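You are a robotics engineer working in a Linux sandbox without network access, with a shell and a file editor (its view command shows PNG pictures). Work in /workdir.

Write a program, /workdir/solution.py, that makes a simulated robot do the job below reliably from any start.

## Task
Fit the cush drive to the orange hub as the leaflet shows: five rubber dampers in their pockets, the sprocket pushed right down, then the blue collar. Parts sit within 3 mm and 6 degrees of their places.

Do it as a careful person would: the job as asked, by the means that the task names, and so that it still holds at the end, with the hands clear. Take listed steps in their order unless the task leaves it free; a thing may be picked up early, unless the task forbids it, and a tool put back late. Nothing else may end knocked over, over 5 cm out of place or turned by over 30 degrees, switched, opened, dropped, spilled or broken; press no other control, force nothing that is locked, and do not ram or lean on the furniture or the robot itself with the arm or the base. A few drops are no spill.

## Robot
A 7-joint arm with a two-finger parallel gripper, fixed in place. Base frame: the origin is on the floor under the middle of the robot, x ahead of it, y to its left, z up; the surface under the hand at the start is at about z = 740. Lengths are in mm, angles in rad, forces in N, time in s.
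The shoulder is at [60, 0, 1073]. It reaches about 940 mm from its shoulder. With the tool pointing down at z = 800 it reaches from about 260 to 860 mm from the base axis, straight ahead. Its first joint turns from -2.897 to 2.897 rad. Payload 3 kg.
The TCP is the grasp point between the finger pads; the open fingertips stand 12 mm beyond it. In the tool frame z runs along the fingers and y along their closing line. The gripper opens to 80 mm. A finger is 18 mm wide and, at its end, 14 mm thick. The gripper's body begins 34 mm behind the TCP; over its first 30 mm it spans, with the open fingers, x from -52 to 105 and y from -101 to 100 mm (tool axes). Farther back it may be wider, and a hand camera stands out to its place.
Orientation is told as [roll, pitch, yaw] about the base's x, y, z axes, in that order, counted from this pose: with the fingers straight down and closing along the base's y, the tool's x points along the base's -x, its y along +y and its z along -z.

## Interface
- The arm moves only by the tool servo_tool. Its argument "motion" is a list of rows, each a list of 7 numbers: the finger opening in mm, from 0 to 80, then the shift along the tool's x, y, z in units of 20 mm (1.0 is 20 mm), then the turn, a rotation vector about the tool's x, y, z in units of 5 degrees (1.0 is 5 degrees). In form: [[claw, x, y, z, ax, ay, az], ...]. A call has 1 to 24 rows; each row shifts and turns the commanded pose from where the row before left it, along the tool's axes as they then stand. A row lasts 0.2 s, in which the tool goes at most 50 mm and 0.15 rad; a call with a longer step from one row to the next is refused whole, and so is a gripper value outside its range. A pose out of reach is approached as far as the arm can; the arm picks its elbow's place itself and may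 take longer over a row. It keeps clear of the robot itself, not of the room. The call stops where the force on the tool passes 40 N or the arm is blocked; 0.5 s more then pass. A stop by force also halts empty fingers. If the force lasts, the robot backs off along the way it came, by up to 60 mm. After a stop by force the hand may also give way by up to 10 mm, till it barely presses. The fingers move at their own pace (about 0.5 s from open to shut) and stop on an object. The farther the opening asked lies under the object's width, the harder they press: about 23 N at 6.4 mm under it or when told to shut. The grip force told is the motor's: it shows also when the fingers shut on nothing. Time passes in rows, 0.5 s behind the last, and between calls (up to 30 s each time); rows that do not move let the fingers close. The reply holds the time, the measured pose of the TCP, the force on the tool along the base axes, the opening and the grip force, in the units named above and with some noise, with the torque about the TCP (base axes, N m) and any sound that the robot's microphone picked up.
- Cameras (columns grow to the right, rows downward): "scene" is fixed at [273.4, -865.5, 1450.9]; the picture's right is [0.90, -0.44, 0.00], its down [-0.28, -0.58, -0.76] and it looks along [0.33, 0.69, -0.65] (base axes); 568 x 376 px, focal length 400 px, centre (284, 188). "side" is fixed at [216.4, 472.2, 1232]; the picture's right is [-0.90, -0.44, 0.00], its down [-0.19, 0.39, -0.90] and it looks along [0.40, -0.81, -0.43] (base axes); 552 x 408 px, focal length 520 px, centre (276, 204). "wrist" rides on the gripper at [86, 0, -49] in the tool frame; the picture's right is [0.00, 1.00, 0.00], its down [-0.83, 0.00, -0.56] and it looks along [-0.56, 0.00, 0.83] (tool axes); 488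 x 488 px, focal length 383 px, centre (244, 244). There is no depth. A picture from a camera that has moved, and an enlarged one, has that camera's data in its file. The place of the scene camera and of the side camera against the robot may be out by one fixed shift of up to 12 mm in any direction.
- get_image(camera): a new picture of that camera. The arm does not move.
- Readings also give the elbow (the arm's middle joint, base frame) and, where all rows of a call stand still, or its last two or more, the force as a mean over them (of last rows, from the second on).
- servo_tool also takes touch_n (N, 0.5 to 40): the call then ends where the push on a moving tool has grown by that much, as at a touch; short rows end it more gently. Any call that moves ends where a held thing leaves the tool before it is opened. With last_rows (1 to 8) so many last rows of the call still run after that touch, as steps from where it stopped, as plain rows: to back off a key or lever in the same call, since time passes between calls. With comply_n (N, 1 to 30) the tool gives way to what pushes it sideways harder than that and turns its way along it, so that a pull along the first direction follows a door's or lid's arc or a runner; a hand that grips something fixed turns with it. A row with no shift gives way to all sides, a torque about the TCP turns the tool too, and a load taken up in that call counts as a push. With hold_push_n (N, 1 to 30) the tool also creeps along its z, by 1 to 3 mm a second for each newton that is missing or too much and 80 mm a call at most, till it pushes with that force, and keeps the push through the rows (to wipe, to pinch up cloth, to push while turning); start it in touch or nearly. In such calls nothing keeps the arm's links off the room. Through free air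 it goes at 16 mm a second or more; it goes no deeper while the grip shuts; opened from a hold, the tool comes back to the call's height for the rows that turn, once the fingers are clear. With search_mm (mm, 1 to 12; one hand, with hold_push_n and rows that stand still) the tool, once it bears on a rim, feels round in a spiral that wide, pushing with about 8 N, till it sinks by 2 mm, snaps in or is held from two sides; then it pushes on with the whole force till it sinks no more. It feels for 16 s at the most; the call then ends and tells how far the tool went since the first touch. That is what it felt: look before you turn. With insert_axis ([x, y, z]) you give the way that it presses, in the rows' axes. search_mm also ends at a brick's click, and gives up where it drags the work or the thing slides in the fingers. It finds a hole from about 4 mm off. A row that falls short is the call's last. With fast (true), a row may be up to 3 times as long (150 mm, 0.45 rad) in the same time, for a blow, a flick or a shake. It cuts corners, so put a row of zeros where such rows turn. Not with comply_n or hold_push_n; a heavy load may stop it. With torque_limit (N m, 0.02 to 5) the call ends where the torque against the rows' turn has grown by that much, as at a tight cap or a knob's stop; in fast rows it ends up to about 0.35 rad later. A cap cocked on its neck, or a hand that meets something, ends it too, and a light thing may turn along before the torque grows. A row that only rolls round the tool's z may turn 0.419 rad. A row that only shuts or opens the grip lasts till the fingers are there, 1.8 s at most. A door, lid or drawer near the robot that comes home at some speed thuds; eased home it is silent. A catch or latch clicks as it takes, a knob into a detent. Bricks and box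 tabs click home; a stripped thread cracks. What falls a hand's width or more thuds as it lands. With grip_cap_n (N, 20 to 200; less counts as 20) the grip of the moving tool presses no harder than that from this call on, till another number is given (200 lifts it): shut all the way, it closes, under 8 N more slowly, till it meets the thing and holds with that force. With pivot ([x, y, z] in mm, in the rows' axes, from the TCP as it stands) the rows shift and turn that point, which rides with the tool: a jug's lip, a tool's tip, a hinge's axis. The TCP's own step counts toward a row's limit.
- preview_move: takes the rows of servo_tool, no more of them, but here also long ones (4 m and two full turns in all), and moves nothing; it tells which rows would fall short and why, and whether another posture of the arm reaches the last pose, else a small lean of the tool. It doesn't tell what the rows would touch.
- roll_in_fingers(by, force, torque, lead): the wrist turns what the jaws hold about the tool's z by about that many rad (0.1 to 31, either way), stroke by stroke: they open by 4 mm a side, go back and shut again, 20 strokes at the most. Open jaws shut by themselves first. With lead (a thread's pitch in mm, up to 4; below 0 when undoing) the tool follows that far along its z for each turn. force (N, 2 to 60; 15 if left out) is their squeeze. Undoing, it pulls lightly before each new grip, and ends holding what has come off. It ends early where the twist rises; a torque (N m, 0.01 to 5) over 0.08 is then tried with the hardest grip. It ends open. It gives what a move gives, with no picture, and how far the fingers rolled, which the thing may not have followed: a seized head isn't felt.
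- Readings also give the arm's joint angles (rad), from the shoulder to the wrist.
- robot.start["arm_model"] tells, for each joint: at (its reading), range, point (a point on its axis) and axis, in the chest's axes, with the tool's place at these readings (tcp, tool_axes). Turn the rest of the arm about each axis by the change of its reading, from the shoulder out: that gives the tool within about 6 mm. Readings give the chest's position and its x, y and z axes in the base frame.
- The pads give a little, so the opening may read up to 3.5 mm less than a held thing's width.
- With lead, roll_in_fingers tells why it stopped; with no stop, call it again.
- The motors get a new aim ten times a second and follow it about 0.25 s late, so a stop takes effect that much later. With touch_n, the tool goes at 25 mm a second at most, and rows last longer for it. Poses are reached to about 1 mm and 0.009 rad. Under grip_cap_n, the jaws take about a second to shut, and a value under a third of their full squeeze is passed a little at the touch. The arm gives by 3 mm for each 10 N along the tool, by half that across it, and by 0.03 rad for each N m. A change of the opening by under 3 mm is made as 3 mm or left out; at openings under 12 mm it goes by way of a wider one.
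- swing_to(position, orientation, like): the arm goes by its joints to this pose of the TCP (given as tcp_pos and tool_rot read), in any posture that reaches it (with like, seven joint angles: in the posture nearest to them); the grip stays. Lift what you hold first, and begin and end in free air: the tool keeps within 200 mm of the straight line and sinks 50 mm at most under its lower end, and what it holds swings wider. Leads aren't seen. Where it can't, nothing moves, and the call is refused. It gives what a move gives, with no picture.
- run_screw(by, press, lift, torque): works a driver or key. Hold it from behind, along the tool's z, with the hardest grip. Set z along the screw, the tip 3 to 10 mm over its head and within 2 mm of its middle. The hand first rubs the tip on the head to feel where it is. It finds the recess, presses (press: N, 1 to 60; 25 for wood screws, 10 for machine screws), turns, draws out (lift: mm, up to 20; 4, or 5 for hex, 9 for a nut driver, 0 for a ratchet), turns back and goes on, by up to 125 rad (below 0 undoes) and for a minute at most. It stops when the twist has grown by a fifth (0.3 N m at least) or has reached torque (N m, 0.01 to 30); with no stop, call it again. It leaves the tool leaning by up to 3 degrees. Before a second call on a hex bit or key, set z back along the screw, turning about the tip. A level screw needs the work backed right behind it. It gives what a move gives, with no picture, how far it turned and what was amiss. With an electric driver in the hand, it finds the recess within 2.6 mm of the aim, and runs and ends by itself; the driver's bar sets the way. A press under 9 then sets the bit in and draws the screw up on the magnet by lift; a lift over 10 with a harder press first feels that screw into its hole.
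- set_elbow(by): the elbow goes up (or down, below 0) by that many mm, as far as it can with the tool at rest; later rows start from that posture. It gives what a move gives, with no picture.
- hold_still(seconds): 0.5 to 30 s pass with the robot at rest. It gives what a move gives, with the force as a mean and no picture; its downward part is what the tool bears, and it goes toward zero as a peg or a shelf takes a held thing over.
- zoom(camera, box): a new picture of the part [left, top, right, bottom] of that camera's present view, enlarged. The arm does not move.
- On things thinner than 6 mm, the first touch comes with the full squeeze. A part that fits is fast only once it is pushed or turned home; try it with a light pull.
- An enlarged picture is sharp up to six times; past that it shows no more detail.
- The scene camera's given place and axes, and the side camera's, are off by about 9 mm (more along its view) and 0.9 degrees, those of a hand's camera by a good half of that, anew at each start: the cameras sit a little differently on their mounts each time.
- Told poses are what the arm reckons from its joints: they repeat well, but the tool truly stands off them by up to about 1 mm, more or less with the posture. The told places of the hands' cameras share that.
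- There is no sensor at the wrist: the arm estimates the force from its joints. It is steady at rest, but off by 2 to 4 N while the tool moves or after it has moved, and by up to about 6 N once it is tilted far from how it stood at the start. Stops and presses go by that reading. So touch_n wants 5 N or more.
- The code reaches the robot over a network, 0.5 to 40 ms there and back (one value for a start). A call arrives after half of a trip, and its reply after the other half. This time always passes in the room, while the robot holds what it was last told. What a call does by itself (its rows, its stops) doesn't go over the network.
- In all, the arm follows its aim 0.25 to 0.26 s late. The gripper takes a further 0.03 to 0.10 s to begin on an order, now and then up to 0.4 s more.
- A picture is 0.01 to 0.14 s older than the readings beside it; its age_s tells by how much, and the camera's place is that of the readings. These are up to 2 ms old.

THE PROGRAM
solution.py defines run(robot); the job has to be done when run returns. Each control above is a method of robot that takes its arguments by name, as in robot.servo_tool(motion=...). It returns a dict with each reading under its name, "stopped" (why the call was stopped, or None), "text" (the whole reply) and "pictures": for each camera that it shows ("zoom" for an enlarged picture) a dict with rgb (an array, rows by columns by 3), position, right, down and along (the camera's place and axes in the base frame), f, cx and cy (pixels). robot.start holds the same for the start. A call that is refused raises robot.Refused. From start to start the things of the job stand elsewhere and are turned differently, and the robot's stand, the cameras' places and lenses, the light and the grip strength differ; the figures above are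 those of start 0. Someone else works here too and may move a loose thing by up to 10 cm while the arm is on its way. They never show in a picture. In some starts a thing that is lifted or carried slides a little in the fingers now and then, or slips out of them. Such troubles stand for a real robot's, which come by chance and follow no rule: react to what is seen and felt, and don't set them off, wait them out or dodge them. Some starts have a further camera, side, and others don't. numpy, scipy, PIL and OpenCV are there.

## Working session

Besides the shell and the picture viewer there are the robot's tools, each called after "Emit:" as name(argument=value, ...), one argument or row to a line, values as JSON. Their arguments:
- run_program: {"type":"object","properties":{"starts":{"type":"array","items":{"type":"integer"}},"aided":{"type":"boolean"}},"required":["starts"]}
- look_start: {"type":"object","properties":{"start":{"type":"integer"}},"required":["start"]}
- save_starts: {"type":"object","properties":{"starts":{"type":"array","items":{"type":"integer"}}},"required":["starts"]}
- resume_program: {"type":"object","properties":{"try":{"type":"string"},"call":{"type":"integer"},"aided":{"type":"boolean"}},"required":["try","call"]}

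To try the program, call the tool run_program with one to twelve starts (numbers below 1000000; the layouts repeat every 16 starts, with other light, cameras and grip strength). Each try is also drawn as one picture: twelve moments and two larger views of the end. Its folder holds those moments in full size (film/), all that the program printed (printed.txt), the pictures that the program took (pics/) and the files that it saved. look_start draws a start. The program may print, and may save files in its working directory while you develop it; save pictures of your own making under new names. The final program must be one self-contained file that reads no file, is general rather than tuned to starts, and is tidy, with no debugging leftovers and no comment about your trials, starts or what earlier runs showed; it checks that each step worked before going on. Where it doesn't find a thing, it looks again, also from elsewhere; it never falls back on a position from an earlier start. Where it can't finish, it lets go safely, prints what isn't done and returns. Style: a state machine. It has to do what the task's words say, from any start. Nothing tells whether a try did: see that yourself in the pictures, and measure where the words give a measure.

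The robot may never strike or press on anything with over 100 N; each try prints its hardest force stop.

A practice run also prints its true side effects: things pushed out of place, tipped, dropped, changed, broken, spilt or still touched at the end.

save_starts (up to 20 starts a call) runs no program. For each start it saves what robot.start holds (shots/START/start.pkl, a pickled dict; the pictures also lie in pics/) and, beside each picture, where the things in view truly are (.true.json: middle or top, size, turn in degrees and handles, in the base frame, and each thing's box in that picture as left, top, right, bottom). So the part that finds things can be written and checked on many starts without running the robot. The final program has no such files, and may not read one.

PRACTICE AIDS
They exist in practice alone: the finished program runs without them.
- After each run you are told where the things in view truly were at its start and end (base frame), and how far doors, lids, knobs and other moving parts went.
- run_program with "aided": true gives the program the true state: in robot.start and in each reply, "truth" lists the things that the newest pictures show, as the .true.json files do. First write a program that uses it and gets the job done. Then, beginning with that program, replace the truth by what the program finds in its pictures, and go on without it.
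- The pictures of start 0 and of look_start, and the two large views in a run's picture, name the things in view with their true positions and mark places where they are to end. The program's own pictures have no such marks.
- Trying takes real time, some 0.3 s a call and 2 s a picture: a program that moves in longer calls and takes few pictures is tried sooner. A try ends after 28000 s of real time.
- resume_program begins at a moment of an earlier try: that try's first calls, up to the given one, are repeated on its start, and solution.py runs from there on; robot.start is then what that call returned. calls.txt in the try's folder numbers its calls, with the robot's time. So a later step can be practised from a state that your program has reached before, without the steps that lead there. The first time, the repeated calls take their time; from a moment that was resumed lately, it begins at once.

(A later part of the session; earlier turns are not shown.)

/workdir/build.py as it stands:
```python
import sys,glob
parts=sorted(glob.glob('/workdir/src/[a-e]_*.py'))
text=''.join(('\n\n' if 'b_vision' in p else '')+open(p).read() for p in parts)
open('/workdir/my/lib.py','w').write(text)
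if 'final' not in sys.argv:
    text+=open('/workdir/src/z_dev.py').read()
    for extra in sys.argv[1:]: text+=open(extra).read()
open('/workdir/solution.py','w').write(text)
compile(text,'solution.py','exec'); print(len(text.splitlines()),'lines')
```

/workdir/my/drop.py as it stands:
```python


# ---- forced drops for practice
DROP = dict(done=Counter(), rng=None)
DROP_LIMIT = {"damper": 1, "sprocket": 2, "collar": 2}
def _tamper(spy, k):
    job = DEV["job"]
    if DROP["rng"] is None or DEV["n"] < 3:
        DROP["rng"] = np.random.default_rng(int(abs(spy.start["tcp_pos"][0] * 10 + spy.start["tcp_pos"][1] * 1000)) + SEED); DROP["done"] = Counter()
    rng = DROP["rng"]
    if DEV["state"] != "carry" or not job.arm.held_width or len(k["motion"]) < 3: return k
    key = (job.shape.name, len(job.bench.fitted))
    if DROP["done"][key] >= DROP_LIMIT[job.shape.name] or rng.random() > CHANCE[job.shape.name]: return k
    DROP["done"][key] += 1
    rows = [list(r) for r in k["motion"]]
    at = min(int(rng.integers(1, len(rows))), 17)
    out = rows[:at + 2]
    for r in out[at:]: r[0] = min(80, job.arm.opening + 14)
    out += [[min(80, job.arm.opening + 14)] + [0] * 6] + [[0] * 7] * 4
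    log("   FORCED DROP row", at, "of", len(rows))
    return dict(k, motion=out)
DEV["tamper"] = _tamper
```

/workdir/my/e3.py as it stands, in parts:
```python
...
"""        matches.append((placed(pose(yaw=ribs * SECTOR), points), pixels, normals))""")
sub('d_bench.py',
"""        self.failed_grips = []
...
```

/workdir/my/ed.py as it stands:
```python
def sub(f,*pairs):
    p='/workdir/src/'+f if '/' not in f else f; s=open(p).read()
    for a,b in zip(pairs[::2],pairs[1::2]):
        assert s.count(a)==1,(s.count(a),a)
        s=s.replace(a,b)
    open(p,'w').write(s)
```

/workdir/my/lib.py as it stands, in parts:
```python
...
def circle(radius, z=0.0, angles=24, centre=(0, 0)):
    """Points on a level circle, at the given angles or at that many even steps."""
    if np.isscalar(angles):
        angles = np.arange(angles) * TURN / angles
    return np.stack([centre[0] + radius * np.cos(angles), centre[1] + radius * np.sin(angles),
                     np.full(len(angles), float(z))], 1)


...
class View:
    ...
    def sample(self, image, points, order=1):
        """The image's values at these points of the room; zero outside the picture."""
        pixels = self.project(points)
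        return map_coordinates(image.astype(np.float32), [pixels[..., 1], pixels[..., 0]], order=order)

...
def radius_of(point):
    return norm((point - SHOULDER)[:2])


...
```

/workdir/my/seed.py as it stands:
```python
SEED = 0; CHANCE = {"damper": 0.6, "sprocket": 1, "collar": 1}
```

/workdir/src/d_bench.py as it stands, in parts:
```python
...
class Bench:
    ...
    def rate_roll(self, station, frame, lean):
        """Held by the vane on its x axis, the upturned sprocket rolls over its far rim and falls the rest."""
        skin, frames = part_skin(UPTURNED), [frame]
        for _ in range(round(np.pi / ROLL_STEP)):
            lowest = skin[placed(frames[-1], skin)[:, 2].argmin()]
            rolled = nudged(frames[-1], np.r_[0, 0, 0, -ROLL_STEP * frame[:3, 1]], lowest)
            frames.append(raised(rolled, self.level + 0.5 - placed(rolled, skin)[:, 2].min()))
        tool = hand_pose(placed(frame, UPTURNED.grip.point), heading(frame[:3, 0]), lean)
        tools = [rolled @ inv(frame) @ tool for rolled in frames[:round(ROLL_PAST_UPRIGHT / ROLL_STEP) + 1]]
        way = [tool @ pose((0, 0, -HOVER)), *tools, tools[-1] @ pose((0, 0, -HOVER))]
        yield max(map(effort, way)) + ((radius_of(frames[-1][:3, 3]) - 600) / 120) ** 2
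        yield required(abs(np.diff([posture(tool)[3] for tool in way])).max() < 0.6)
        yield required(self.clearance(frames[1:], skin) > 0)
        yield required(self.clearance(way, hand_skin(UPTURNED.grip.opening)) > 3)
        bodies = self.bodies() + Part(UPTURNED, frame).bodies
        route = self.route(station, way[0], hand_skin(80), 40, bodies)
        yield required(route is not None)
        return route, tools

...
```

View /workdir/runs/016_start3/film.png

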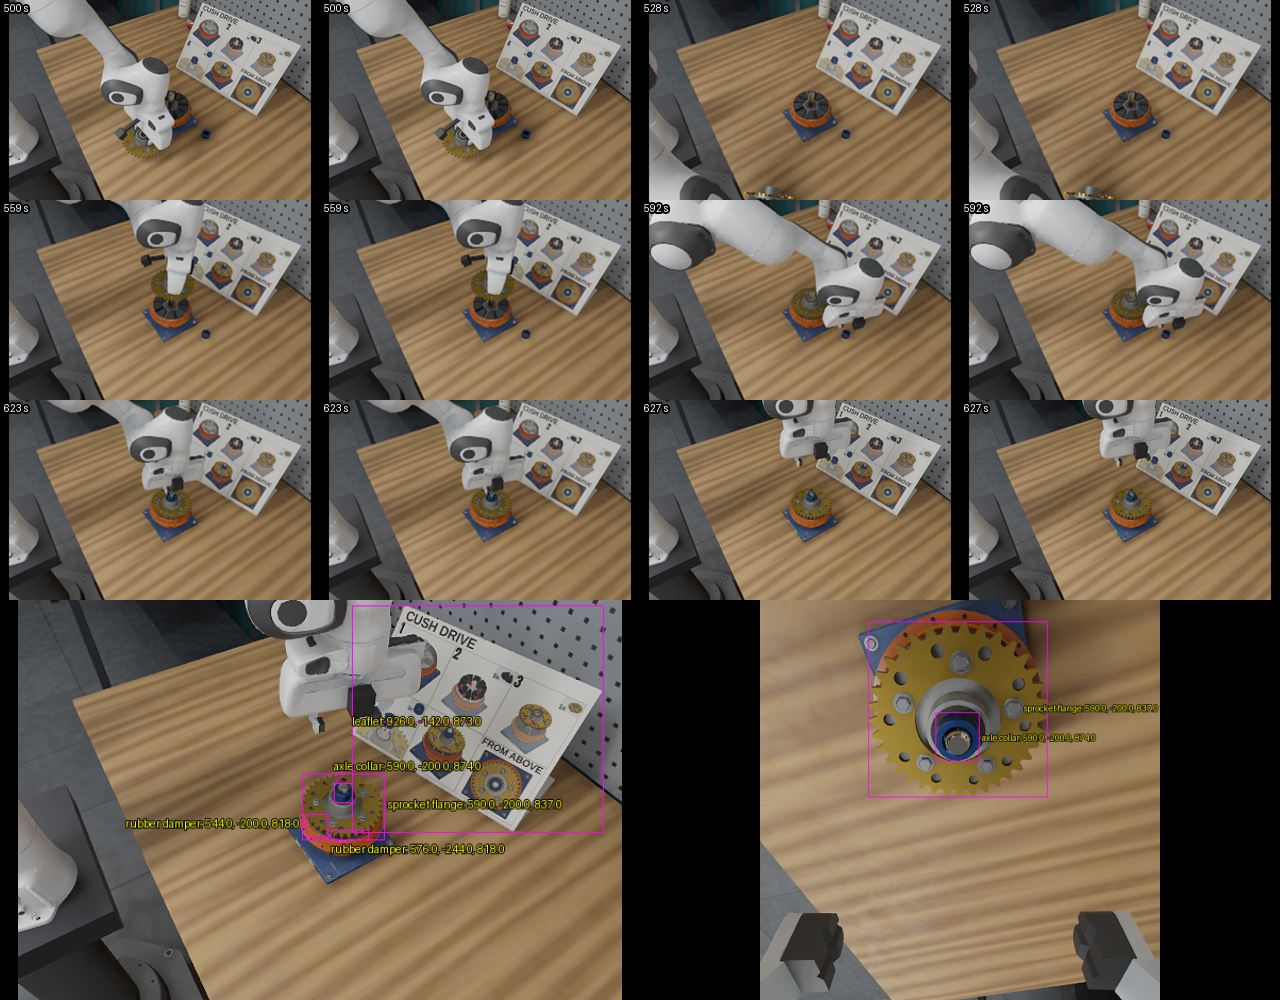

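```bash
cd /workdir; cat > my/p.py <<'E'
from ed import sub
sub('d_bench.py','''        yield max(map(effort, way)) + ((radius_of(frames[-1][:3, 3]) - 600) / 120) ** 2
''','''        landing = circle(110, self.level, 24, frames[-1][:2, 3])
        on_top = np.max([view.sample(view.bench_top, landing) for view in self.surveys], 0).mean()
        yield max(map(effort, way)) + 40 * (1 - on_top) + ((radius_of(landing.mean(0)) - 600) / 120) ** 2
''')
E
cd my; python3 p.py; cd ..; sed -i 's/^DROP_LIMIT.*/DROP_LIMIT = {"damper": 1, "sprocket": 1, "collar": 2}/' my/drop.py; echo 'SEED = 1; CHANCE = {"damper": 0.35, "sprocket": 1, "collar": 1}' > my/seed.py; python3 build.py my/drop.py my/seed.py
```

```text
1900 lines
```

Emit:
run_program(
  starts=[16,17,18,19,20,21],
  aided=true,
)

```text
start 16: the program ran to its end; ended at 652 s after 450 calls; force stops 0; side effects: none; picture: runs/017_start16/film.png
truly, at the start (base frame, mm): rubber damper middle [515.0, -94.0, 754.0], turned -168.0 degrees; rubber damper middle [616.0, -54.0, 754.0], turned 144.0 degrees; rubber damper middle [562.0, 58.0, 754.0], turned 48.0 degrees; rubber damper middle [664.0, 41.0, 754.0], turned 25.0 degrees; rubber damper middle [733.0, -80.0, 754.0], turned 129.0 degrees; sprocket flange middle [567.0, -418.0, 768.0], turned -165.0 degrees; axle collar middle [577.0, -563.0, 749.0], turned -63.0 degrees
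truly, at the end (base frame, mm): rubber damper middle [627.0, -223.0, 818.0], turned 37.0 degrees; rubber damper middle [544.0, -250.0, 818.0], turned -180.0 degrees; rubber damper middle [576.0, -206.0, 818.0], turned 108.0 degrees; rubber damper middle [628.0, -277.0, 818.0], turned -36.0 degrees; rubber damper middle [576.0, -293.0, 818.0], turned -108.0 degrees; sprocket flange middle [564.0, -372.0, 792.0], turned -163.0 degrees; axle collar middle [577.0, -563.0, 749.0], turned -63.0 degrees; leaflet middle [938.0, -316.0, 873.0], turned -92.0 degrees
Not fitted: 1 x sprocket, 1 x collar
after_drop@carry#67 damper z850 hub156; after_drop@carry#139 damper z926 hub48; after_drop@carry#216 damper z873 hub169; after_drop@carry#261 sprocket z957 hub83; fallen#281 s 5v sup0.17 vis0.49 [ 588.3 -306.   798. ] y106.2 t36.4 | true [564.0, -372.0, 792.0] y-163.0 t36; fallen#344 s 5v sup0.19 vis0.42 [ 584.9 -299.1  803.1] y53.6 t117.7 | true [564.0, -372.0, 792.0] y-163.0 t36; fallen#406 s 5v sup0.16 vis0.52 [ 578.4 -327.7  801.7] y19.9 t111.6 | true [564.0, -372.0, 792.0] y-163.0 t36; give_up@choose#449 sprocket z1009 hub116
{'search': 45, 'examine': 3, 'set_aside': 2, 'turn_over': 3} real 390

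start 17: the program ran to its end; ended at 914 s after 617 calls; force stops 0; side effects: none; picture: runs/017_start17/film.png
truly, at the start (base frame, mm): rubber damper middle [465.0, 305.0, 754.0], turned -150.0 degrees; rubber damper middle [658.0, 268.0, 754.0], turned 1.0 degrees; rubber damper middle [556.0, 402.0, 754.0], turned 123.0 degrees; rubber damper middle [797.0, 445.0, 754.0], turned 39.0 degrees; rubber damper middle [761.0, 226.0, 754.0], turned 59.0 degrees; sprocket flange middle [448.0, 59.0, 768.0], turned 137.0 degrees; axle collar middle [657.0, -238.0, 749.0], turned -155.0 degrees
truly, at the end (base frame, mm): rubber damper middle [576.0, 106.0, 818.0], turned -108.0 degrees; rubber damper middle [627.0, 177.0, 818.0], turned 36.0 degrees; rubber damper middle [576.0, 194.0, 818.0], turned 109.0 degrees; rubber damper middle [544.0, 150.0, 818.0], turned 179.0 degrees; rubber damper middle [627.0, 123.0, 818.0], turned -36.0 degrees; sprocket flange middle [573.0, 136.0, 888.0], turned 128.0 degrees; axle collar middle [657.0, -238.0, 749.0], turned -155.0 degrees; leaflet middle [922.0, 95.0, 873.0], turned -91.0 degrees
Not fitted: 1 x sprocket, 1 x collar
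after_drop@carry#66 damper z930 hub168; held#145 d sup1.00 d8mm 20deg; after_drop@carry#146 damper z874 hub212; after_drop@grasp#202 damper z809 hub115; held#222 d sup0.97 d10mm 22deg; after_drop@carry#239 damper z881 hub138; fallen#259 d 5v sup0.41 vis0.30 [620.6 176.9 834.3] y-62.7 t55.5 | true [576.0, 194.0, 818.0] y109.0 t0; fallen#280 d 5v sup0.31 vis0.35 [618.8 182.7 819.4] y-78.7 t74.1 | true [576.0, 194.0, 818.0] y109.0 t0; fallen#302 d 5v sup0.97 vis0.69 [795.7 150.5 754.7] y-111.4 t0.4 | true [795.0, 151.0, 754.0] y-111.0 t0; held#317 d sup0.98 d0mm 5deg; after_drop@carry#379 damper z866 hub156; after_drop@carry#422 sprocket z959 hub1; fallen#476 s 5v sup0.14 vis0.75 [575.8 167.1 853.9] y-164.4 t111.7 | true [573.0, 136.0, 888.0] y128.0 t55; fallen#540 s 5v sup0.15 vis0.77 [569.9 168.  856.9] y6.9 t58.7 | true [573.0, 136.0, 888.0] y128.0 t55; fallen#603 s 5v sup0.14 vis0.79 [5
{'search': 49, 'examine': 6, 'set_aside': 7, 'turn_over': 3} real 531

start 18: the program ran to its end; ended at 578 s after 390 calls; force stops 0; side effects: none; picture: runs/017_start18/film.png
truly, at the start (base frame, mm): rubber damper middle [364.0, 442.0, 754.0], turned -32.0 degrees; rubber damper middle [475.0, 518.0, 754.0], turned -117.0 degrees; rubber damper middle [246.0, 549.0, 754.0], turned 81.0 degrees; rubber damper middle [384.0, 642.0, 754.0], turned 59.0 degrees; rubber damper middle [490.0, 650.0, 754.0], turned -167.0 degrees; sprocket flange middle [648.0, 234.0, 768.0], turned 35.0 degrees; axle collar middle [816.0, 128.0, 749.0], turned 97.0 degrees
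truly, at the end (base frame, mm): rubber damper middle [526.0, 385.0, 818.0], turned -135.0 degrees; rubber damper middle [566.0, 463.0, 818.0], turned 80.0 degrees; rubber damper middle [579.0, 376.0, 818.0], turned -62.0 degrees; rubber damper middle [604.0, 424.0, 818.0], turned 9.0 degrees; rubber damper middle [517.0, 438.0, 818.0], turned 153.0 degrees; sprocket flange middle [559.0, 417.0, 837.0], turned 27.0 degrees; axle collar middle [559.0, 418.0, 874.0], turned 115.0 degrees; leaflet middle [802.0, 654.0, 873.0], turned -59.0 degrees
The cush drive is fitted.
after_drop@carry#95 damper z907 hub86; after_drop@set_aside#138 damper z804 hub242; missed#154 damper; after_drop@carry#165 damper z933 hub55; after_drop@carry#227 damper z837 hub246; fallen#279 s 5v sup0.13 vis1.00 [645.  236.9 779.2] y-168.5 t170.3 | true [648.0, 234.0, 768.0] y35.0 t0; after_drop@carry#297 sprocket z913 hub205; after_drop@carry#341 collar z885 hub384; after_drop@carry#357 collar z917 hub242
{'search': 10, 'examine': 1, 'set_aside': 2} real 352

start 19: the program ran to its end; ended at 690 s after 469 calls; force stops 0; side effects: none; picture: runs/017_start19/film.png
truly, at the start (base frame, mm): rubber damper middle [497.0, -75.0, 754.0], turned 108.0 degrees; rubber damper middle [717.0, -144.0, 754.0], turned -165.0 degrees; rubber damper middle [519.0, 44.0, 754.0], turned 125.0 degrees; rubber damper middle [618.0, 95.0, 754.0], turned 14.0 degrees; rubber damper middle [710.0, 5.0, 754.0], turned 167.0 degrees; sprocket flange middle [440.0, -264.0, 768.0], turned -119.0 degrees; axle collar middle [662.0, -335.0, 749.0], turned -118.0 degrees
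truly, at the end (base frame, mm): rubber damper middle [576.0, -244.0, 818.0], turned -108.0 degrees; rubber damper middle [544.0, -200.0, 818.0], turned -180.0 degrees; rubber damper middle [627.0, -173.0, 818.0], turned 36.0 degrees; rubber damper middle [627.0, -227.0, 818.0], turned -36.0 degrees; rubber damper middle [575.0, -156.0, 818.0], turned 108.0 degrees; sprocket flange middle [463.0, -197.0, 795.0], turned -83.0 degrees; axle collar middle [662.0, -335.0, 749.0], turned -118.0 degrees; leaflet middle [926.0, -142.0, 873.0], turned -74.0 degrees
Not fitted: 1 x sprocket, 1 x collar
missed#37 damper; after_drop@carry#102 damper z894 hub162; held#117 d sup0.64 d27mm 180deg; carry->aside#117 damper; fallen#138 d 5v sup0.95 vis1.00 [606.9 191.5 759.5] y100.2 t90.2 | true [607.0, 192.0, 759.0] y-50.0 t90; after_drop@grasp#148 damper z808 hub164; held#167 d sup1.00 d1mm 6deg; held#197 d sup1.00 d1mm 4deg; after_drop@carry#287 sprocket z959 hub56; fallen#308 s 5v sup0.15 vis0.50 [ 515.1 -209.8  789.2] y100.7 t53.1 | true [463.0, -197.0, 795.0] y-83.0 t45; fallen#372 s 5v sup0.16 vis0.59 [ 526.1 -208.1  801.6] y-156.2 t48.4 | true [463.0, -197.0, 795.0] y-83.0 t45; fallen#428 s 5v sup0.15 vis0.74 [ 508.1 -212.6  804.3] y-164.4 t48.8 | true [463.0, -197.0, 795.0] y-83.0 t45; give_up@choose#468 sprocket z1012 hub156
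{'search': 43, 'examine': 4, 'set_aside': 3, 'turn_over': 1} real 416

start 20: the program ran to its end; ended at 709 s after 456 calls; force stops 1, the hardest at 40 N; side effects: none; picture: runs/017_start20/film.png
truly, at the start (base frame, mm): rubber damper middle [461.0, -99.0, 754.0], turned 88.0 degrees; rubber damper middle [692.0, -189.0, 754.0], turned 179.0 degrees; rubber damper middle [441.0, 34.0, 754.0], turned -45.0 degrees; rubber damper middle [541.0, 16.0, 754.0], turned 1.0 degrees; rubber damper middle [639.0, 36.0, 754.0], turned 103.0 degrees; sprocket flange middle [592.0, -389.0, 768.0], turned 113.0 degrees; axle collar middle [545.0, -550.0, 749.0], turned 95.0 degrees
truly, at the end (base frame, mm): rubber damper middle [544.0, -200.0, 818.0], turned -179.0 degrees; rubber damper middle [901.0, 221.0, 759.0], turned 54.0 degrees; rubber damper middle [627.0, -227.0, 818.0], turned -36.0 degrees; rubber damper middle [575.0, -244.0, 818.0], turned -108.0 degrees; rubber damper middle [575.0, -156.0, 818.0], turned 108.0 degrees; sprocket flange middle [500.0, -396.0, 768.0], turned 115.0 degrees; axle collar middle [545.0, -550.0, 749.0], turned 95.0 degrees; leaflet middle [902.0, -176.0, 873.0], turned -94.0 degrees
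Not fitted: 1 x damper, 1 x sprocket, 1 x collar
after_drop@carry#39 damper z933 hub45; fallen#60 d 5v sup0.45 vis0.39 [ 581.6 -160.   815.4] y-128.2 t49.1 | true [692.0, -189.0, 754.0] y179.0 t0; fallen#80 d 5v sup0.45 vis0.50 [ 636.  -178.1  812.3] y99.6 t59.5 | true [692.0, -189.0, 754.0] y179.0 t0; fallen#106 d 5v sup0.49 vis0.22 [ 628.  -227.3  814. ] y-15.9 t75.1 | true [692.0, -189.0, 754.0] y179.0 t0; after_drop@carry#251 damper z915 hub85; fallen#271 d 5v sup0.33 vis0.33 [ 589.7 -156.7  820.8] y-19.8 t93.4 | true [575.0, -156.0, 818.0] y108.0 t0; fallen#342 d 5v sup0.15 vis0.35 [ 571.8 -155.   827.6] y-157.6 t50.7 | true [575.0, -156.0, 818.0] y108.0 t0; fallen#407 d 5v sup0.44 vis0.24 [ 588.8 -162.7  822.8] y-36.6 t51.5 | true [575.0, -156.0, 818.0] y108.0 t0; give_up@choose#455 damper z1000 hub121
{'search': 46, 'examine': 9, 'set_aside': 1} real 432

start 21: the program ran to its end; ended at 726 s after 455 calls; force stops 0; side effects: none; picture: runs/017_start21/film.png
truly, at the start (base frame, mm): rubber damper middle [399.0, 239.0, 754.0], turned -148.0 degrees; rubber damper middle [408.0, 461.0, 754.0], turned -123.0 degrees; rubber damper middle [324.0, 434.0, 754.0], turned 48.0 degrees; rubber damper middle [279.0, 571.0, 754.0], turned -97.0 degrees; rubber damper middle [573.0, 532.0, 754.0], turned 68.0 degrees; sprocket flange middle [684.0, 307.0, 768.0], turned 59.0 degrees; axle collar middle [583.0, 137.0, 749.0], turned 123.0 degrees
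truly, at the end (base frame, mm): rubber damper middle [594.0, 248.0, 759.0], turned 110.0 degrees; rubber damper middle [482.0, 403.0, 818.0], turned 153.0 degrees; rubber damper middle [401.0, 507.0, 754.0], turned -114.0 degrees; rubber damper middle [544.0, 341.0, 818.0], turned -62.0 degrees; rubber damper middle [571.0, 393.0, 833.0], turned -10.0 degrees; sprocket flange middle [684.0, 308.0, 768.0], turned 59.0 degrees; axle collar middle [583.0, 137.0, 749.0], turned 123.0 degrees; leaflet middle [757.0, 637.0, 873.0], turned -37.0 degrees
Not fitted: 3 x damper, 1 x sprocket, 1 x collar
after_drop@carry#38 damper z933 hub30; after_drop@carry#81 damper z933 hub54; fallen#101 d 5v sup0.32 vis0.77 [572.2 391.9 834.8] y0.8 t15.7 | true [570.0, 393.0, 832.0] y-12.0 t33; fallen#120 d 5v sup0.34 vis0.65 [570.6 391.9 831.3] y-11.5 t19.1 | true [570.0, 393.0, 832.0] y-12.0 t33; fallen#165 d 5v sup0.30 vis0.67 [569.  392.1 838.5] y-16.8 t50.4 | true [570.0, 393.0, 832.0] y-12.0 t33; fallen#216 d 5v sup0.48 vis0.62 [569.9 392.4 830.9] y-7.1 t16.6 | true [570.0, 393.0, 832.0] y-12.0 t33; fallen#235 d 5v sup0.82 vis0.62 [571.2 391.6 832. ] y-11.9 t32.2 | true [570.0, 393.0, 832.0] y-12.0 t33; held#246 d sup0.83 d28mm 180deg; carry->aside#246 damper; fallen#271 d 5v sup0.92 vis1.00 [357.9 555.2 759.3] y173.1 t89.9 | true [356.0, 555.0, 759.0] y157.0 t90; after_drop@carry#327 damper z918 hub96; fallen#347 d 5v sup0.92 vis0.93 [594.9 246.6 759. ] y174.4 t89.9 | true [594.0, 248.0, 759.
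{'search': 20, 'examine': 7, 'set_aside': 5} real 473
```

```bash
cd /workdir; wc -l src/*; cat src/a_shapes.py
```

```text
  444 src/a_shapes.py
  440 src/b_vision.py
  190 src/c_arm.py
  289 src/d_bench.py
  415 src/e_job.py
   97 src/z_dev.py
 1875 total
"""Fits the cush drive to its hub: five dampers, the sprocket, then the collar.

The parts are found by fitting their known shapes to the hand camera's pictures.
Lengths are in mm, angles in rad, forces in N; a pose is a 4 x 4 matrix.
"""
import heapq
import itertools
from collections import Counter
from contextlib import suppress
from dataclasses import dataclass
from functools import cached_property, lru_cache

import cv2
import numpy as np
from numpy.linalg import inv, norm
from scipy.ndimage import map_coordinates
from scipy.spatial import ConvexHull
from scipy.spatial.transform import Rotation

# ------------------------------------------------------------------ geometry

TURN = 2 * np.pi
SECTOR = TURN / 5
UP = np.array([0.0, 0.0, 1.0])
FINGERS_DOWN = np.diag([-1.0, 1.0, -1.0, 1.0])


def pose(xyz=(0, 0, 0), yaw=0.0, pitch=0.0, roll=0.0):
    (cr, cp, cy), (sr, sp, sy) = np.cos([roll, pitch, yaw]), np.sin([roll, pitch, yaw])
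    return np.array([[cy * cp, cy * sp * sr - sy * cr, cy * sp * cr + sy * sr, xyz[0]],
                     [sy * cp, sy * sp * sr + cy * cr, sy * sp * cr - cy * sr, xyz[1]],
                     [-sp, cp * sr, cp * cr, xyz[2]],
                     [0, 0, 0, 1]])


def placed(frame, points):
    return np.asarray(points, float) @ frame[:3, :3].T + frame[:3, 3]


def shifted(frame, by):
    result = frame.copy()
    result[:3, 3] += by
    return result


def raised(frame, height):
    return shifted(frame, height * UP)


def nudged(frame, twist, about=(0, 0, 0)):
    """The frame shifted by twist[:3] and turned by twist[3:] about a point of its own."""
    result = frame.copy()
    result[:3, :3] = cv2.Rodrigues(np.array(twist[3:], float))[0] @ frame[:3, :3]
    result[:3, 3] += placed(frame, about) - placed(result, about) + twist[:3]
    return result


def twist_between(start, end):
    turn = Rotation.from_matrix(end[:3, :3] @ start[:3, :3].T).as_rotvec()
    return np.r_[end[:3, 3] - start[:3, 3], turn]


def alike(first, second, distance, angle):
    twist = twist_between(first, second)
    return norm(twist[:3]) < distance and norm(twist[3:]) < angle


def wrapped(angle):
    return (angle + np.pi) % TURN - np.pi


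def heading(vector):
    return np.arctan2(vector[1], vector[0])


def tilt_of(frame):
    return np.arccos(np.clip(frame[2, 2], -1, 1))


def unit(vectors):
    return vectors / (norm(vectors, axis=-1, keepdims=True) + 1e-12)


def circle(radius, z=0.0, angles=24, centre=(0, 0)):
    """Points on a level circle, at the given angles or at that many even steps."""
    if np.isscalar(angles):
        angles = np.arange(angles) * TURN / angles
    return np.stack([centre[0] + radius * np.cos(angles), centre[1] + radius * np.sin(angles),
                     np.full(len(angles), float(z))], 1)


class Solid:
    """A convex body."""

    def __init__(self, corners):
        self.corners = np.array(corners, float)
        self.low, self.high = self.corners.min(0), self.corners.max(0)

    @cached_property
    def planes(self):
        return np.unique(ConvexHull(self.corners).equations.round(5), axis=0)

    def distance(self, points, limit):
        """A lower bound of the distance to the nearest of the points, capped at limit."""
        near = points[((points > self.low - limit) & (points < self.high + limit)).all(1)]
        if not len(near):
            return limit
        return min(limit, (near @ self.planes[:, :3].T + self.planes[:, 3]).max(1).min())

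    def skin(self, spacing):
        """Points all over the surface, about that far apart."""
        points = []
        for triangle in self.corners[ConvexHull(self.corners).simplices]:
            count = int(norm(triangle - np.roll(triangle, 1, 0), axis=1).max() / spacing) + 1
            weights = [(i, j, count - i - j) for i in range(count + 1) for j in range(count + 1 - i)]
            points.append(np.array(weights) @ triangle / count)
        points = np.vstack([self.corners] + points)
        return points[np.unique(np.round(points / spacing), axis=0, return_index=True)[1]]


def block(xs, ys, zs):
    return Solid(list(itertools.product(xs, ys, zs)))


def drum(radius, low, high, centre=(0, 0), sides=24):
    return Solid(np.vstack([circle(radius, z, sides, centre) for z in (low, high)]))


def prism(profile, ys):
    return Solid([(x, y, z) for x, z in profile for y in ys])


# -------------------------------------------------------------------- shapes

# Colour weights that grow from the inside of an edge to its outside; EITHER takes any contrast.
BRIGHTER = np.array([0.5, 0.35, 0.15])
REDDER = np.array([0.7, 0.0, -0.7])
GOLDER = np.array([0.2, 0.6, -0.8])
EITHER = np.zeros(3)


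class Edges:
    """Points on a shape's edges, with the way out across each edge and its colour cue."""

    def __init__(self, points, outward, tangents, cue):
        self.points, self.outward, self.tangents = points, outward, tangents
        self.cues = np.broadcast_to(cue, points.shape)

    @classmethod
    def level(cls, points, outward, cue):
        outward = np.broadcast_to(outward, points.shape)
        return cls(points, outward, np.cross(UP, outward), cue)

    @classmethod
    def ring(cls, radius, z, angles, cue, centre=(0, 0)):
        return cls.level(circle(radius, z, angles, centre), circle(1, 0, angles), cue)

    @classmethod
    def joined(cls, pieces):
        return cls(*(np.vstack([getattr(piece, name) for piece in pieces])
                     for name in ("points", "outward", "tangents", "cues")))

    def only(self, keep):
        return Edges(self.points[keep], self.outward[keep], self.tangents[keep], self.cues[keep])

    def turned(self, yaw):
        frame = pose(yaw=yaw)
        return Edges(*(placed(frame, a) for a in (self.points, self.outward, self.tangents)), self.cues)


def outline(view, frame, solids, cue):
    """The edges along which these solids stand out from their background."""
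    eye = placed(inv(frame), view.eye)
    pieces = []
    for solid in solids:
        pixels = view.project(placed(frame, solid.corners))
        order = cv2.convexHull(pixels.astype(np.float32), returnPoints=False)[:, 0]
        closed = np.r_[order, order[0]]
        run = np.r_[0, np.cumsum(norm(np.diff(pixels[closed], axis=0), axis=1))]
        marks = (np.arange(70) + 0.5) * run[-1] / 70
        side = np.searchsorted(run, marks) - 1
        tangents = np.diff(solid.corners[closed], axis=0)[side]
        share = (marks - run[side]) / np.diff(run)[side]
        points = solid.corners[closed[side]] + share[:, None] * tangents
        outward = unit(np.cross(tangents, points - eye))
        outward *= np.sign(((points - solid.corners.mean(0)) * outward).sum(1))[:, None]
        others = [(frame, other) for other in solids if other is not solid]
        free = view.outside(others, placed(frame, points), 2)
        pieces.append(Edges(points, outward, unit(tangents), cue).only(free))
    return Edges.joined(pieces)


@dataclass(frozen=True)
class Grip:
    """Where the pads' middle goes on a part and the line they close along; fits: good for fitting it."""
    point: tuple
    axis: tuple
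    width: float
    opening: float
    fits: bool


@dataclass(frozen=True)
class Fitting:
    """How a part goes in. Heights are over its seat; the push is made with the fingertips."""
    mouth: float
    release: float
    touch: float
    push_point: tuple
    push_opening: float


class Hub:
    """Origin: the middle of the top face; x runs along a rib."""
    colour, cue, grey_radius = "orange", REDDER, 67.42
    rim = np.vstack([circle(71, -12, 36), circle(75, -22, 36)])
    middle = (0, 0, 0)
    height = 84.0
    pocket_depth = 20.0
    axle_height = 66.0
    axle = Solid(np.vstack([drum(10, 0, 61).corners, circle(7, axle_height)]))
    body = [drum(71.5, -25, 0), drum(79.5, -26, -21), drum(62, -72, -26)]

    def __init__(self):
        pocket = [Edges.ring(65.25, 0, np.linspace(-0.5, 0.5, 12), EITHER),
                  Edges.level(np.linspace((26.5, -12, 0), (26.5, 12, 0), 6), (1, 0, 0), EITHER)]
        for side in (-1, 1):
            rib = np.linspace((36, -3.08 * side, 0), (62, -3.08 * side, 0), 7)
            pocket.append(Edges.level(rib, (0, 1, 0), EITHER).turned(side * SECTOR / 2))
        self.spokes = Edges.joined([Edges.joined(pocket).turned((k + 0.5) * SECTOR) for k in range(5)])
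        self.seam = Edges.ring(self.grey_radius, 0, 120, self.cue)
        self.flange = Edges.ring(79.0, -25.3, 120, -REDDER)

    def edges(self, view, frame):
        eye = placed(inv(frame), view.eye)
        facing = (unit(eye - self.flange.points) * self.flange.outward).sum(1) > 0.15
        edges = Edges.joined([self.spokes, self.seam, self.flange.only(facing)])
        return edges.only(view.outside([(frame, self.axle)], placed(frame, edges.points), 4))


class Damper:
    """Origin: the middle of the underside; x points to the round outer face."""
    name, colour = "damper", "dark"
    middle = (0, 0, 14)
    height = 28.0
    cell = 1.5
    yaws = np.arange(36) * TURN / 36
    seat_radius = 46.0
    count, lean, softness = 5, 0.175, 0.62
    grips = (Grip((8.5, 0, 26), (0, 1, 0), 70.4, 80, True), Grip((8.5, 0, 16), (0, 1, 0), 70.4, 80, False),
             *(Grip((0, y, 19), (1, 0, 0), 38, 56, False) for y in (0, -9, 9)),
             *(Grip((5, y, 14), (0, 0, 1), 28, 46, False) for y in (0, -18, 18)))
    rests = (((0, 0, -1), 0), ((1, 0, 0), 1), ((-1, 0, 0), 1), ((0, 0, 1), 2),
             ((-0.588, 0.809, 0), 2), ((-0.588, -0.809, 0), 2))
    fitting = Fitting(24, 15.5, 8, (4, 0, 28), 14)

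    def __init__(self):
        lobe = np.vstack([self.section(z, inset)
                          for z, inset in ((0, 1.2), (3, 0), (26, 0), (28, 1.2))])
        self.solids = [Solid(lobe), Solid(lobe * (1, -1, 1)), block((-16, 16), (-5.8, 5.8), (0, 3))]
        self.coloured, self.uncoloured = self.solids, []
        self.dots = np.vstack([solid.skin(10) for solid in self.solids[:2]])

    def section(self, z, inset):
        inner, outer, rib, slot = 27 + inset, 64.9 - inset, 3.54 + inset, 4.52 + inset
        half = SECTOR / 2
        arc = np.linspace(half - np.arcsin(rib / outer), np.arcsin(slot / outer), 6)
        flat = [(inner, slot, z), (inner, (inner * np.sin(half) - rib) / np.cos(half), z)]
        return np.vstack([flat, circle(outer, z, arc)]) - (self.seat_radius, 0, 0)

    def edges(self, view, frame):
        edges = outline(view, frame, self.solids, BRIGHTER)
        edges.cues = np.where(edges.points[:, 2:] > 27.5, EITHER, edges.cues)
        return edges.only(np.abs(edges.points[:, 1]) > 4.4)

    def seats(self, hub):
        seat = pose((self.seat_radius, 0, -Hub.pocket_depth))
        return [hub @ pose(yaw=(k + 0.5) * SECTOR) @ seat for k in range(5)]


class Sprocket:
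    """Origin: on the axis, level with the vanes' lower ends; x points to a bolt."""
    name, colour = "sprocket", "gold"
    middle = (0, 0, 34)
    height = 56.0
    cell = 1.5
    yaws = np.arange(18) * SECTOR / 18
    seat_level = -15.3
    count, lean, softness = 1, 0.0, 0.0
    grips = tuple(Grip((0, 0, 52.5), tuple(axis), 50, 62, True) for axis in circle(1, 0, 20)[:10])
    rests = (((0, 0, -1), 0),)
    fitting = Fitting(80, 20, 15, (0, 0, 56), 27)

    def __init__(self):
        bolts, holes = circle(47, 0, 5), circle(57, 0, (np.arange(10) + 0.5) * TURN / 10)
        self.boss = drum(25, 29, 56)
        self.heads = [drum(5.5, 36, 41, bolt, 8) for bolt in bolts]
        self.solids = [drum(74, 24, 35), drum(62, 0, 24), self.boss] + self.heads
        self.coloured = [drum(70.5, 30, 34)]
        self.uncoloured = [self.boss, drum(36, 33.9, 34)]
        self.uncoloured += [drum(8.4, 34, 35, bolt) for bolt in bolts]
        self.uncoloured += [drum(5, 33.9, 34, hole) for hole in holes]
        dots = np.vstack([circle(radius, 34, 30) for radius in (40, 47, 57, 66, 70)])
        self.dots = dots[[min(solid.distance(dot[None], 1) for solid in self.uncoloured) > 0.5 for dot in dots]]
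        self.top = Edges.joined([Edges.ring(10.25, 56, 24, BRIGHTER), Edges.ring(15.93, 56, 40, -BRIGHTER),
                                 Edges.ring(21.4, 56, 50, BRIGHTER)])
        self.face = Edges.joined([Edges.ring(8.6, 35.2, 16, GOLDER, bolt) for bolt in bolts]
                                 + [Edges.ring(5, 34.75, 12, EITHER, hole) for hole in holes])

    def edges(self, view, frame):
        standing = [(frame, solid) for solid in [self.boss] + self.heads]
        seen = view.outside(standing, placed(frame, self.face.points), 2)
        return Edges.joined([self.top, self.face.only(seen)])

    def seats(self, hub):
        return [hub @ pose((0, 0, self.seat_level), k * SECTOR) for k in range(5)]


class Upturned:
    """The sprocket on its back. Origin: the middle of its flange; x runs along a vane."""
    colour, cue, grey_radius = "gold", GOLDER, 62.0
    rim = circle(66, -6, 36)
    middle = (0, 0, 0)
    height = 32.0
    grip = Grip((51, 0, 14), (0, 1, 0), 8, 30, False)

    def __init__(self):
        vane = np.vstack([block((30, 60), (-4, 4), (0, 18)).corners, block((30, 60), (-2.5, 2.5), (24,)).corners])
        self.vanes = [Solid(placed(pose(yaw=k * SECTOR), vane)) for k in range(5)]
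        self.solids = [drum(73, -10, -6), drum(62, -6, 0), drum(25, -self.height, -10)] + self.vanes
        self.spokes = Edges.joined([
            Edges.level(np.linspace((33, y, z), (57, y, z), 6), (0, 1, 0), EITHER).turned(k * SECTOR)
            for y, z in ((-2.5, 24), (2.5, 24), (-4, 0), (4, 0)) for k in range(5)])
        self.rings = Edges.joined([Edges.ring(self.grey_radius, 0, 120, self.cue), Edges.ring(10.4, 8, 24, BRIGHTER)])

    def edges(self, view, frame):
        seen = view.outside([(frame, vane) for vane in self.vanes], placed(frame, self.rings.points), 2)
        return Edges.joined([self.spokes, self.rings.only(seen)])


class Collar:
    """Origin: the middle of the lower end."""
    name, colour = "collar", "blue"
    middle = (0, 0, 9)
    height = 18.0
    cell = 1.0
    yaws = (0.0,)
    seat_level = Sprocket.seat_level + Sprocket.height
    count, lean, softness = 1, 0.0, 0.0
    grips = tuple(Grip((0, 0, 12), tuple(axis), 32, 52, True) for axis in circle(1, 0, 24)[:12])
    rests = (((0, 0, -1), 0), ((0, 0, 1), 0), *((tuple(side), 1) for side in circle(1, 0, 24)))
    fitting = Fitting(30, 16, 10, (0, 0, 18), 24)

    def __init__(self):
        rings = ((15.3, 0), (16, 0.7), (16, 17.3), (15.3, 18))
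        self.solids = [Solid(np.vstack([circle(radius, z, 32) for radius, z in rings]))]
        self.coloured, self.uncoloured = [drum(16, 14, 18)], [drum(8, 17.9, 18)]
        self.dots = np.vstack([circle(15.5, z, 20) for z in (0, 9, 18)])

    def edges(self, view, frame):
        """The outline, and the near half of the bore: its lip where that hides the chamfer, else its throat."""
        sight, radial = unit(placed(inv(frame), view.eye) - self.middle), circle(1, 0, 36)
        chamfer = 1.2 * (radial @ sight > abs(sight[2]))[:, None]
        bore = (10.4 + chamfer) * radial + (7.8 + chamfer) * np.sign(sight[2]) * UP + self.middle
        near = (radial @ sight > -0.2 * norm(sight[:2])) & (abs(sight[2]) > 0.4)
        return Edges.joined([outline(view, frame, self.solids, REDDER), Edges.level(bore, -radial, REDDER).only(near)])

    def seats(self, hub):
        return [hub @ pose((0, 0, self.seat_level), k * TURN / 12) for k in range(12)]


HUB, DAMPER, SPROCKET, UPTURNED, COLLAR = Hub(), Damper(), Sprocket(), Upturned(), Collar()

# The jig's plate has its origin on the bench under the hub, the leaflet at the middle of its foot.
PLATE = [block((-81, 81), (-81, 81), (0, 12))] + [
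    drum(7, 12, 19, corner, 8) for corner in itertools.product((-69, 69), repeat=2)]
LEAFLET = prism([(-8, 0), (141, 274), (200, 0)], (-220, 220))

PAD_MIDDLE = (0, 0, 3)
FINGERTIP = 12.0
HAND = [block((-20, 20), (-101, 101), (-110, -34)),
        block((-53, -28), (-16, 16), (-82, -44)),
        prism([(73, -62), (95, -49), (111, -70), (91, -84)], (-16, 16)),
        prism([(22, -87), (22, -100), (82, -78), (80, -68)], (-7, 7))]
WRIST = drum(90, -300, -110, sides=12)
HAND_SKIN = np.vstack([solid.skin(7) for solid in HAND] + [WRIST.skin(20)])
HAND_CORNERS = np.vstack([solid.corners for solid in HAND + [WRIST]])
CAMERA_MOUNT = pose((86, 0, -49), pitch=-0.5975) @ pose(yaw=np.pi / 2)


@lru_cache(maxsize=None)
def fingers(opening):
    tip = prism([(-9, -6), (9, -6), (9, 10), (7, 12), (-7, 12), (-9, 10)], (0, 14)).corners
    shank = np.vstack([block((-10, 10), (8, 14.5), (-6,)).corners,
                       block((-11.5, 11.5), (11, 26), (-34, -22)).corners])
    return [Solid((corners + (0, opening / 2, 0)) * (1, side, 1))
            for corners in (tip, shank) for side in (-1, 1)]


@lru_cache(maxsize=None)
def hand_skin(opening):
    return np.vstack([HAND_SKIN] + [solid.skin(4) for solid in fingers(opening)])


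@lru_cache(maxsize=None)
def part_skin(shape):
    return np.vstack([solid.skin(6) for solid in shape.solids])


def hand_pose(point, yaw, lean=0.0, roll=0.0):
    """The tool with the pads' middle at the point, leaning by lean toward its camera's side."""
    frame = pose(point, yaw, roll=roll) @ pose(pitch=-lean) @ FINGERS_DOWN
    return shifted(frame, -frame[:3, :3] @ PAD_MIDDLE)


def fingertips(opening):
    return np.vstack([solid.corners for solid in fingers(opening)[:2]])


@dataclass(eq=False)
class Part:
    shape: object
    frame: np.ndarray
    seen_from: float = np.inf
    support: float = 0.0
    examined: bool = False

    @property
    def middle(self):
        return placed(self.frame, self.shape.middle)

    @property
    def bodies(self):
        return [(self.frame, solid) for solid in self.shape.solids]


def bodies_of(parts):
    return [body for part in parts for body in part.bodies]


def turned_over(shape, frame):
    return frame @ pose((0, 0, shape.height), roll=np.pi)
```

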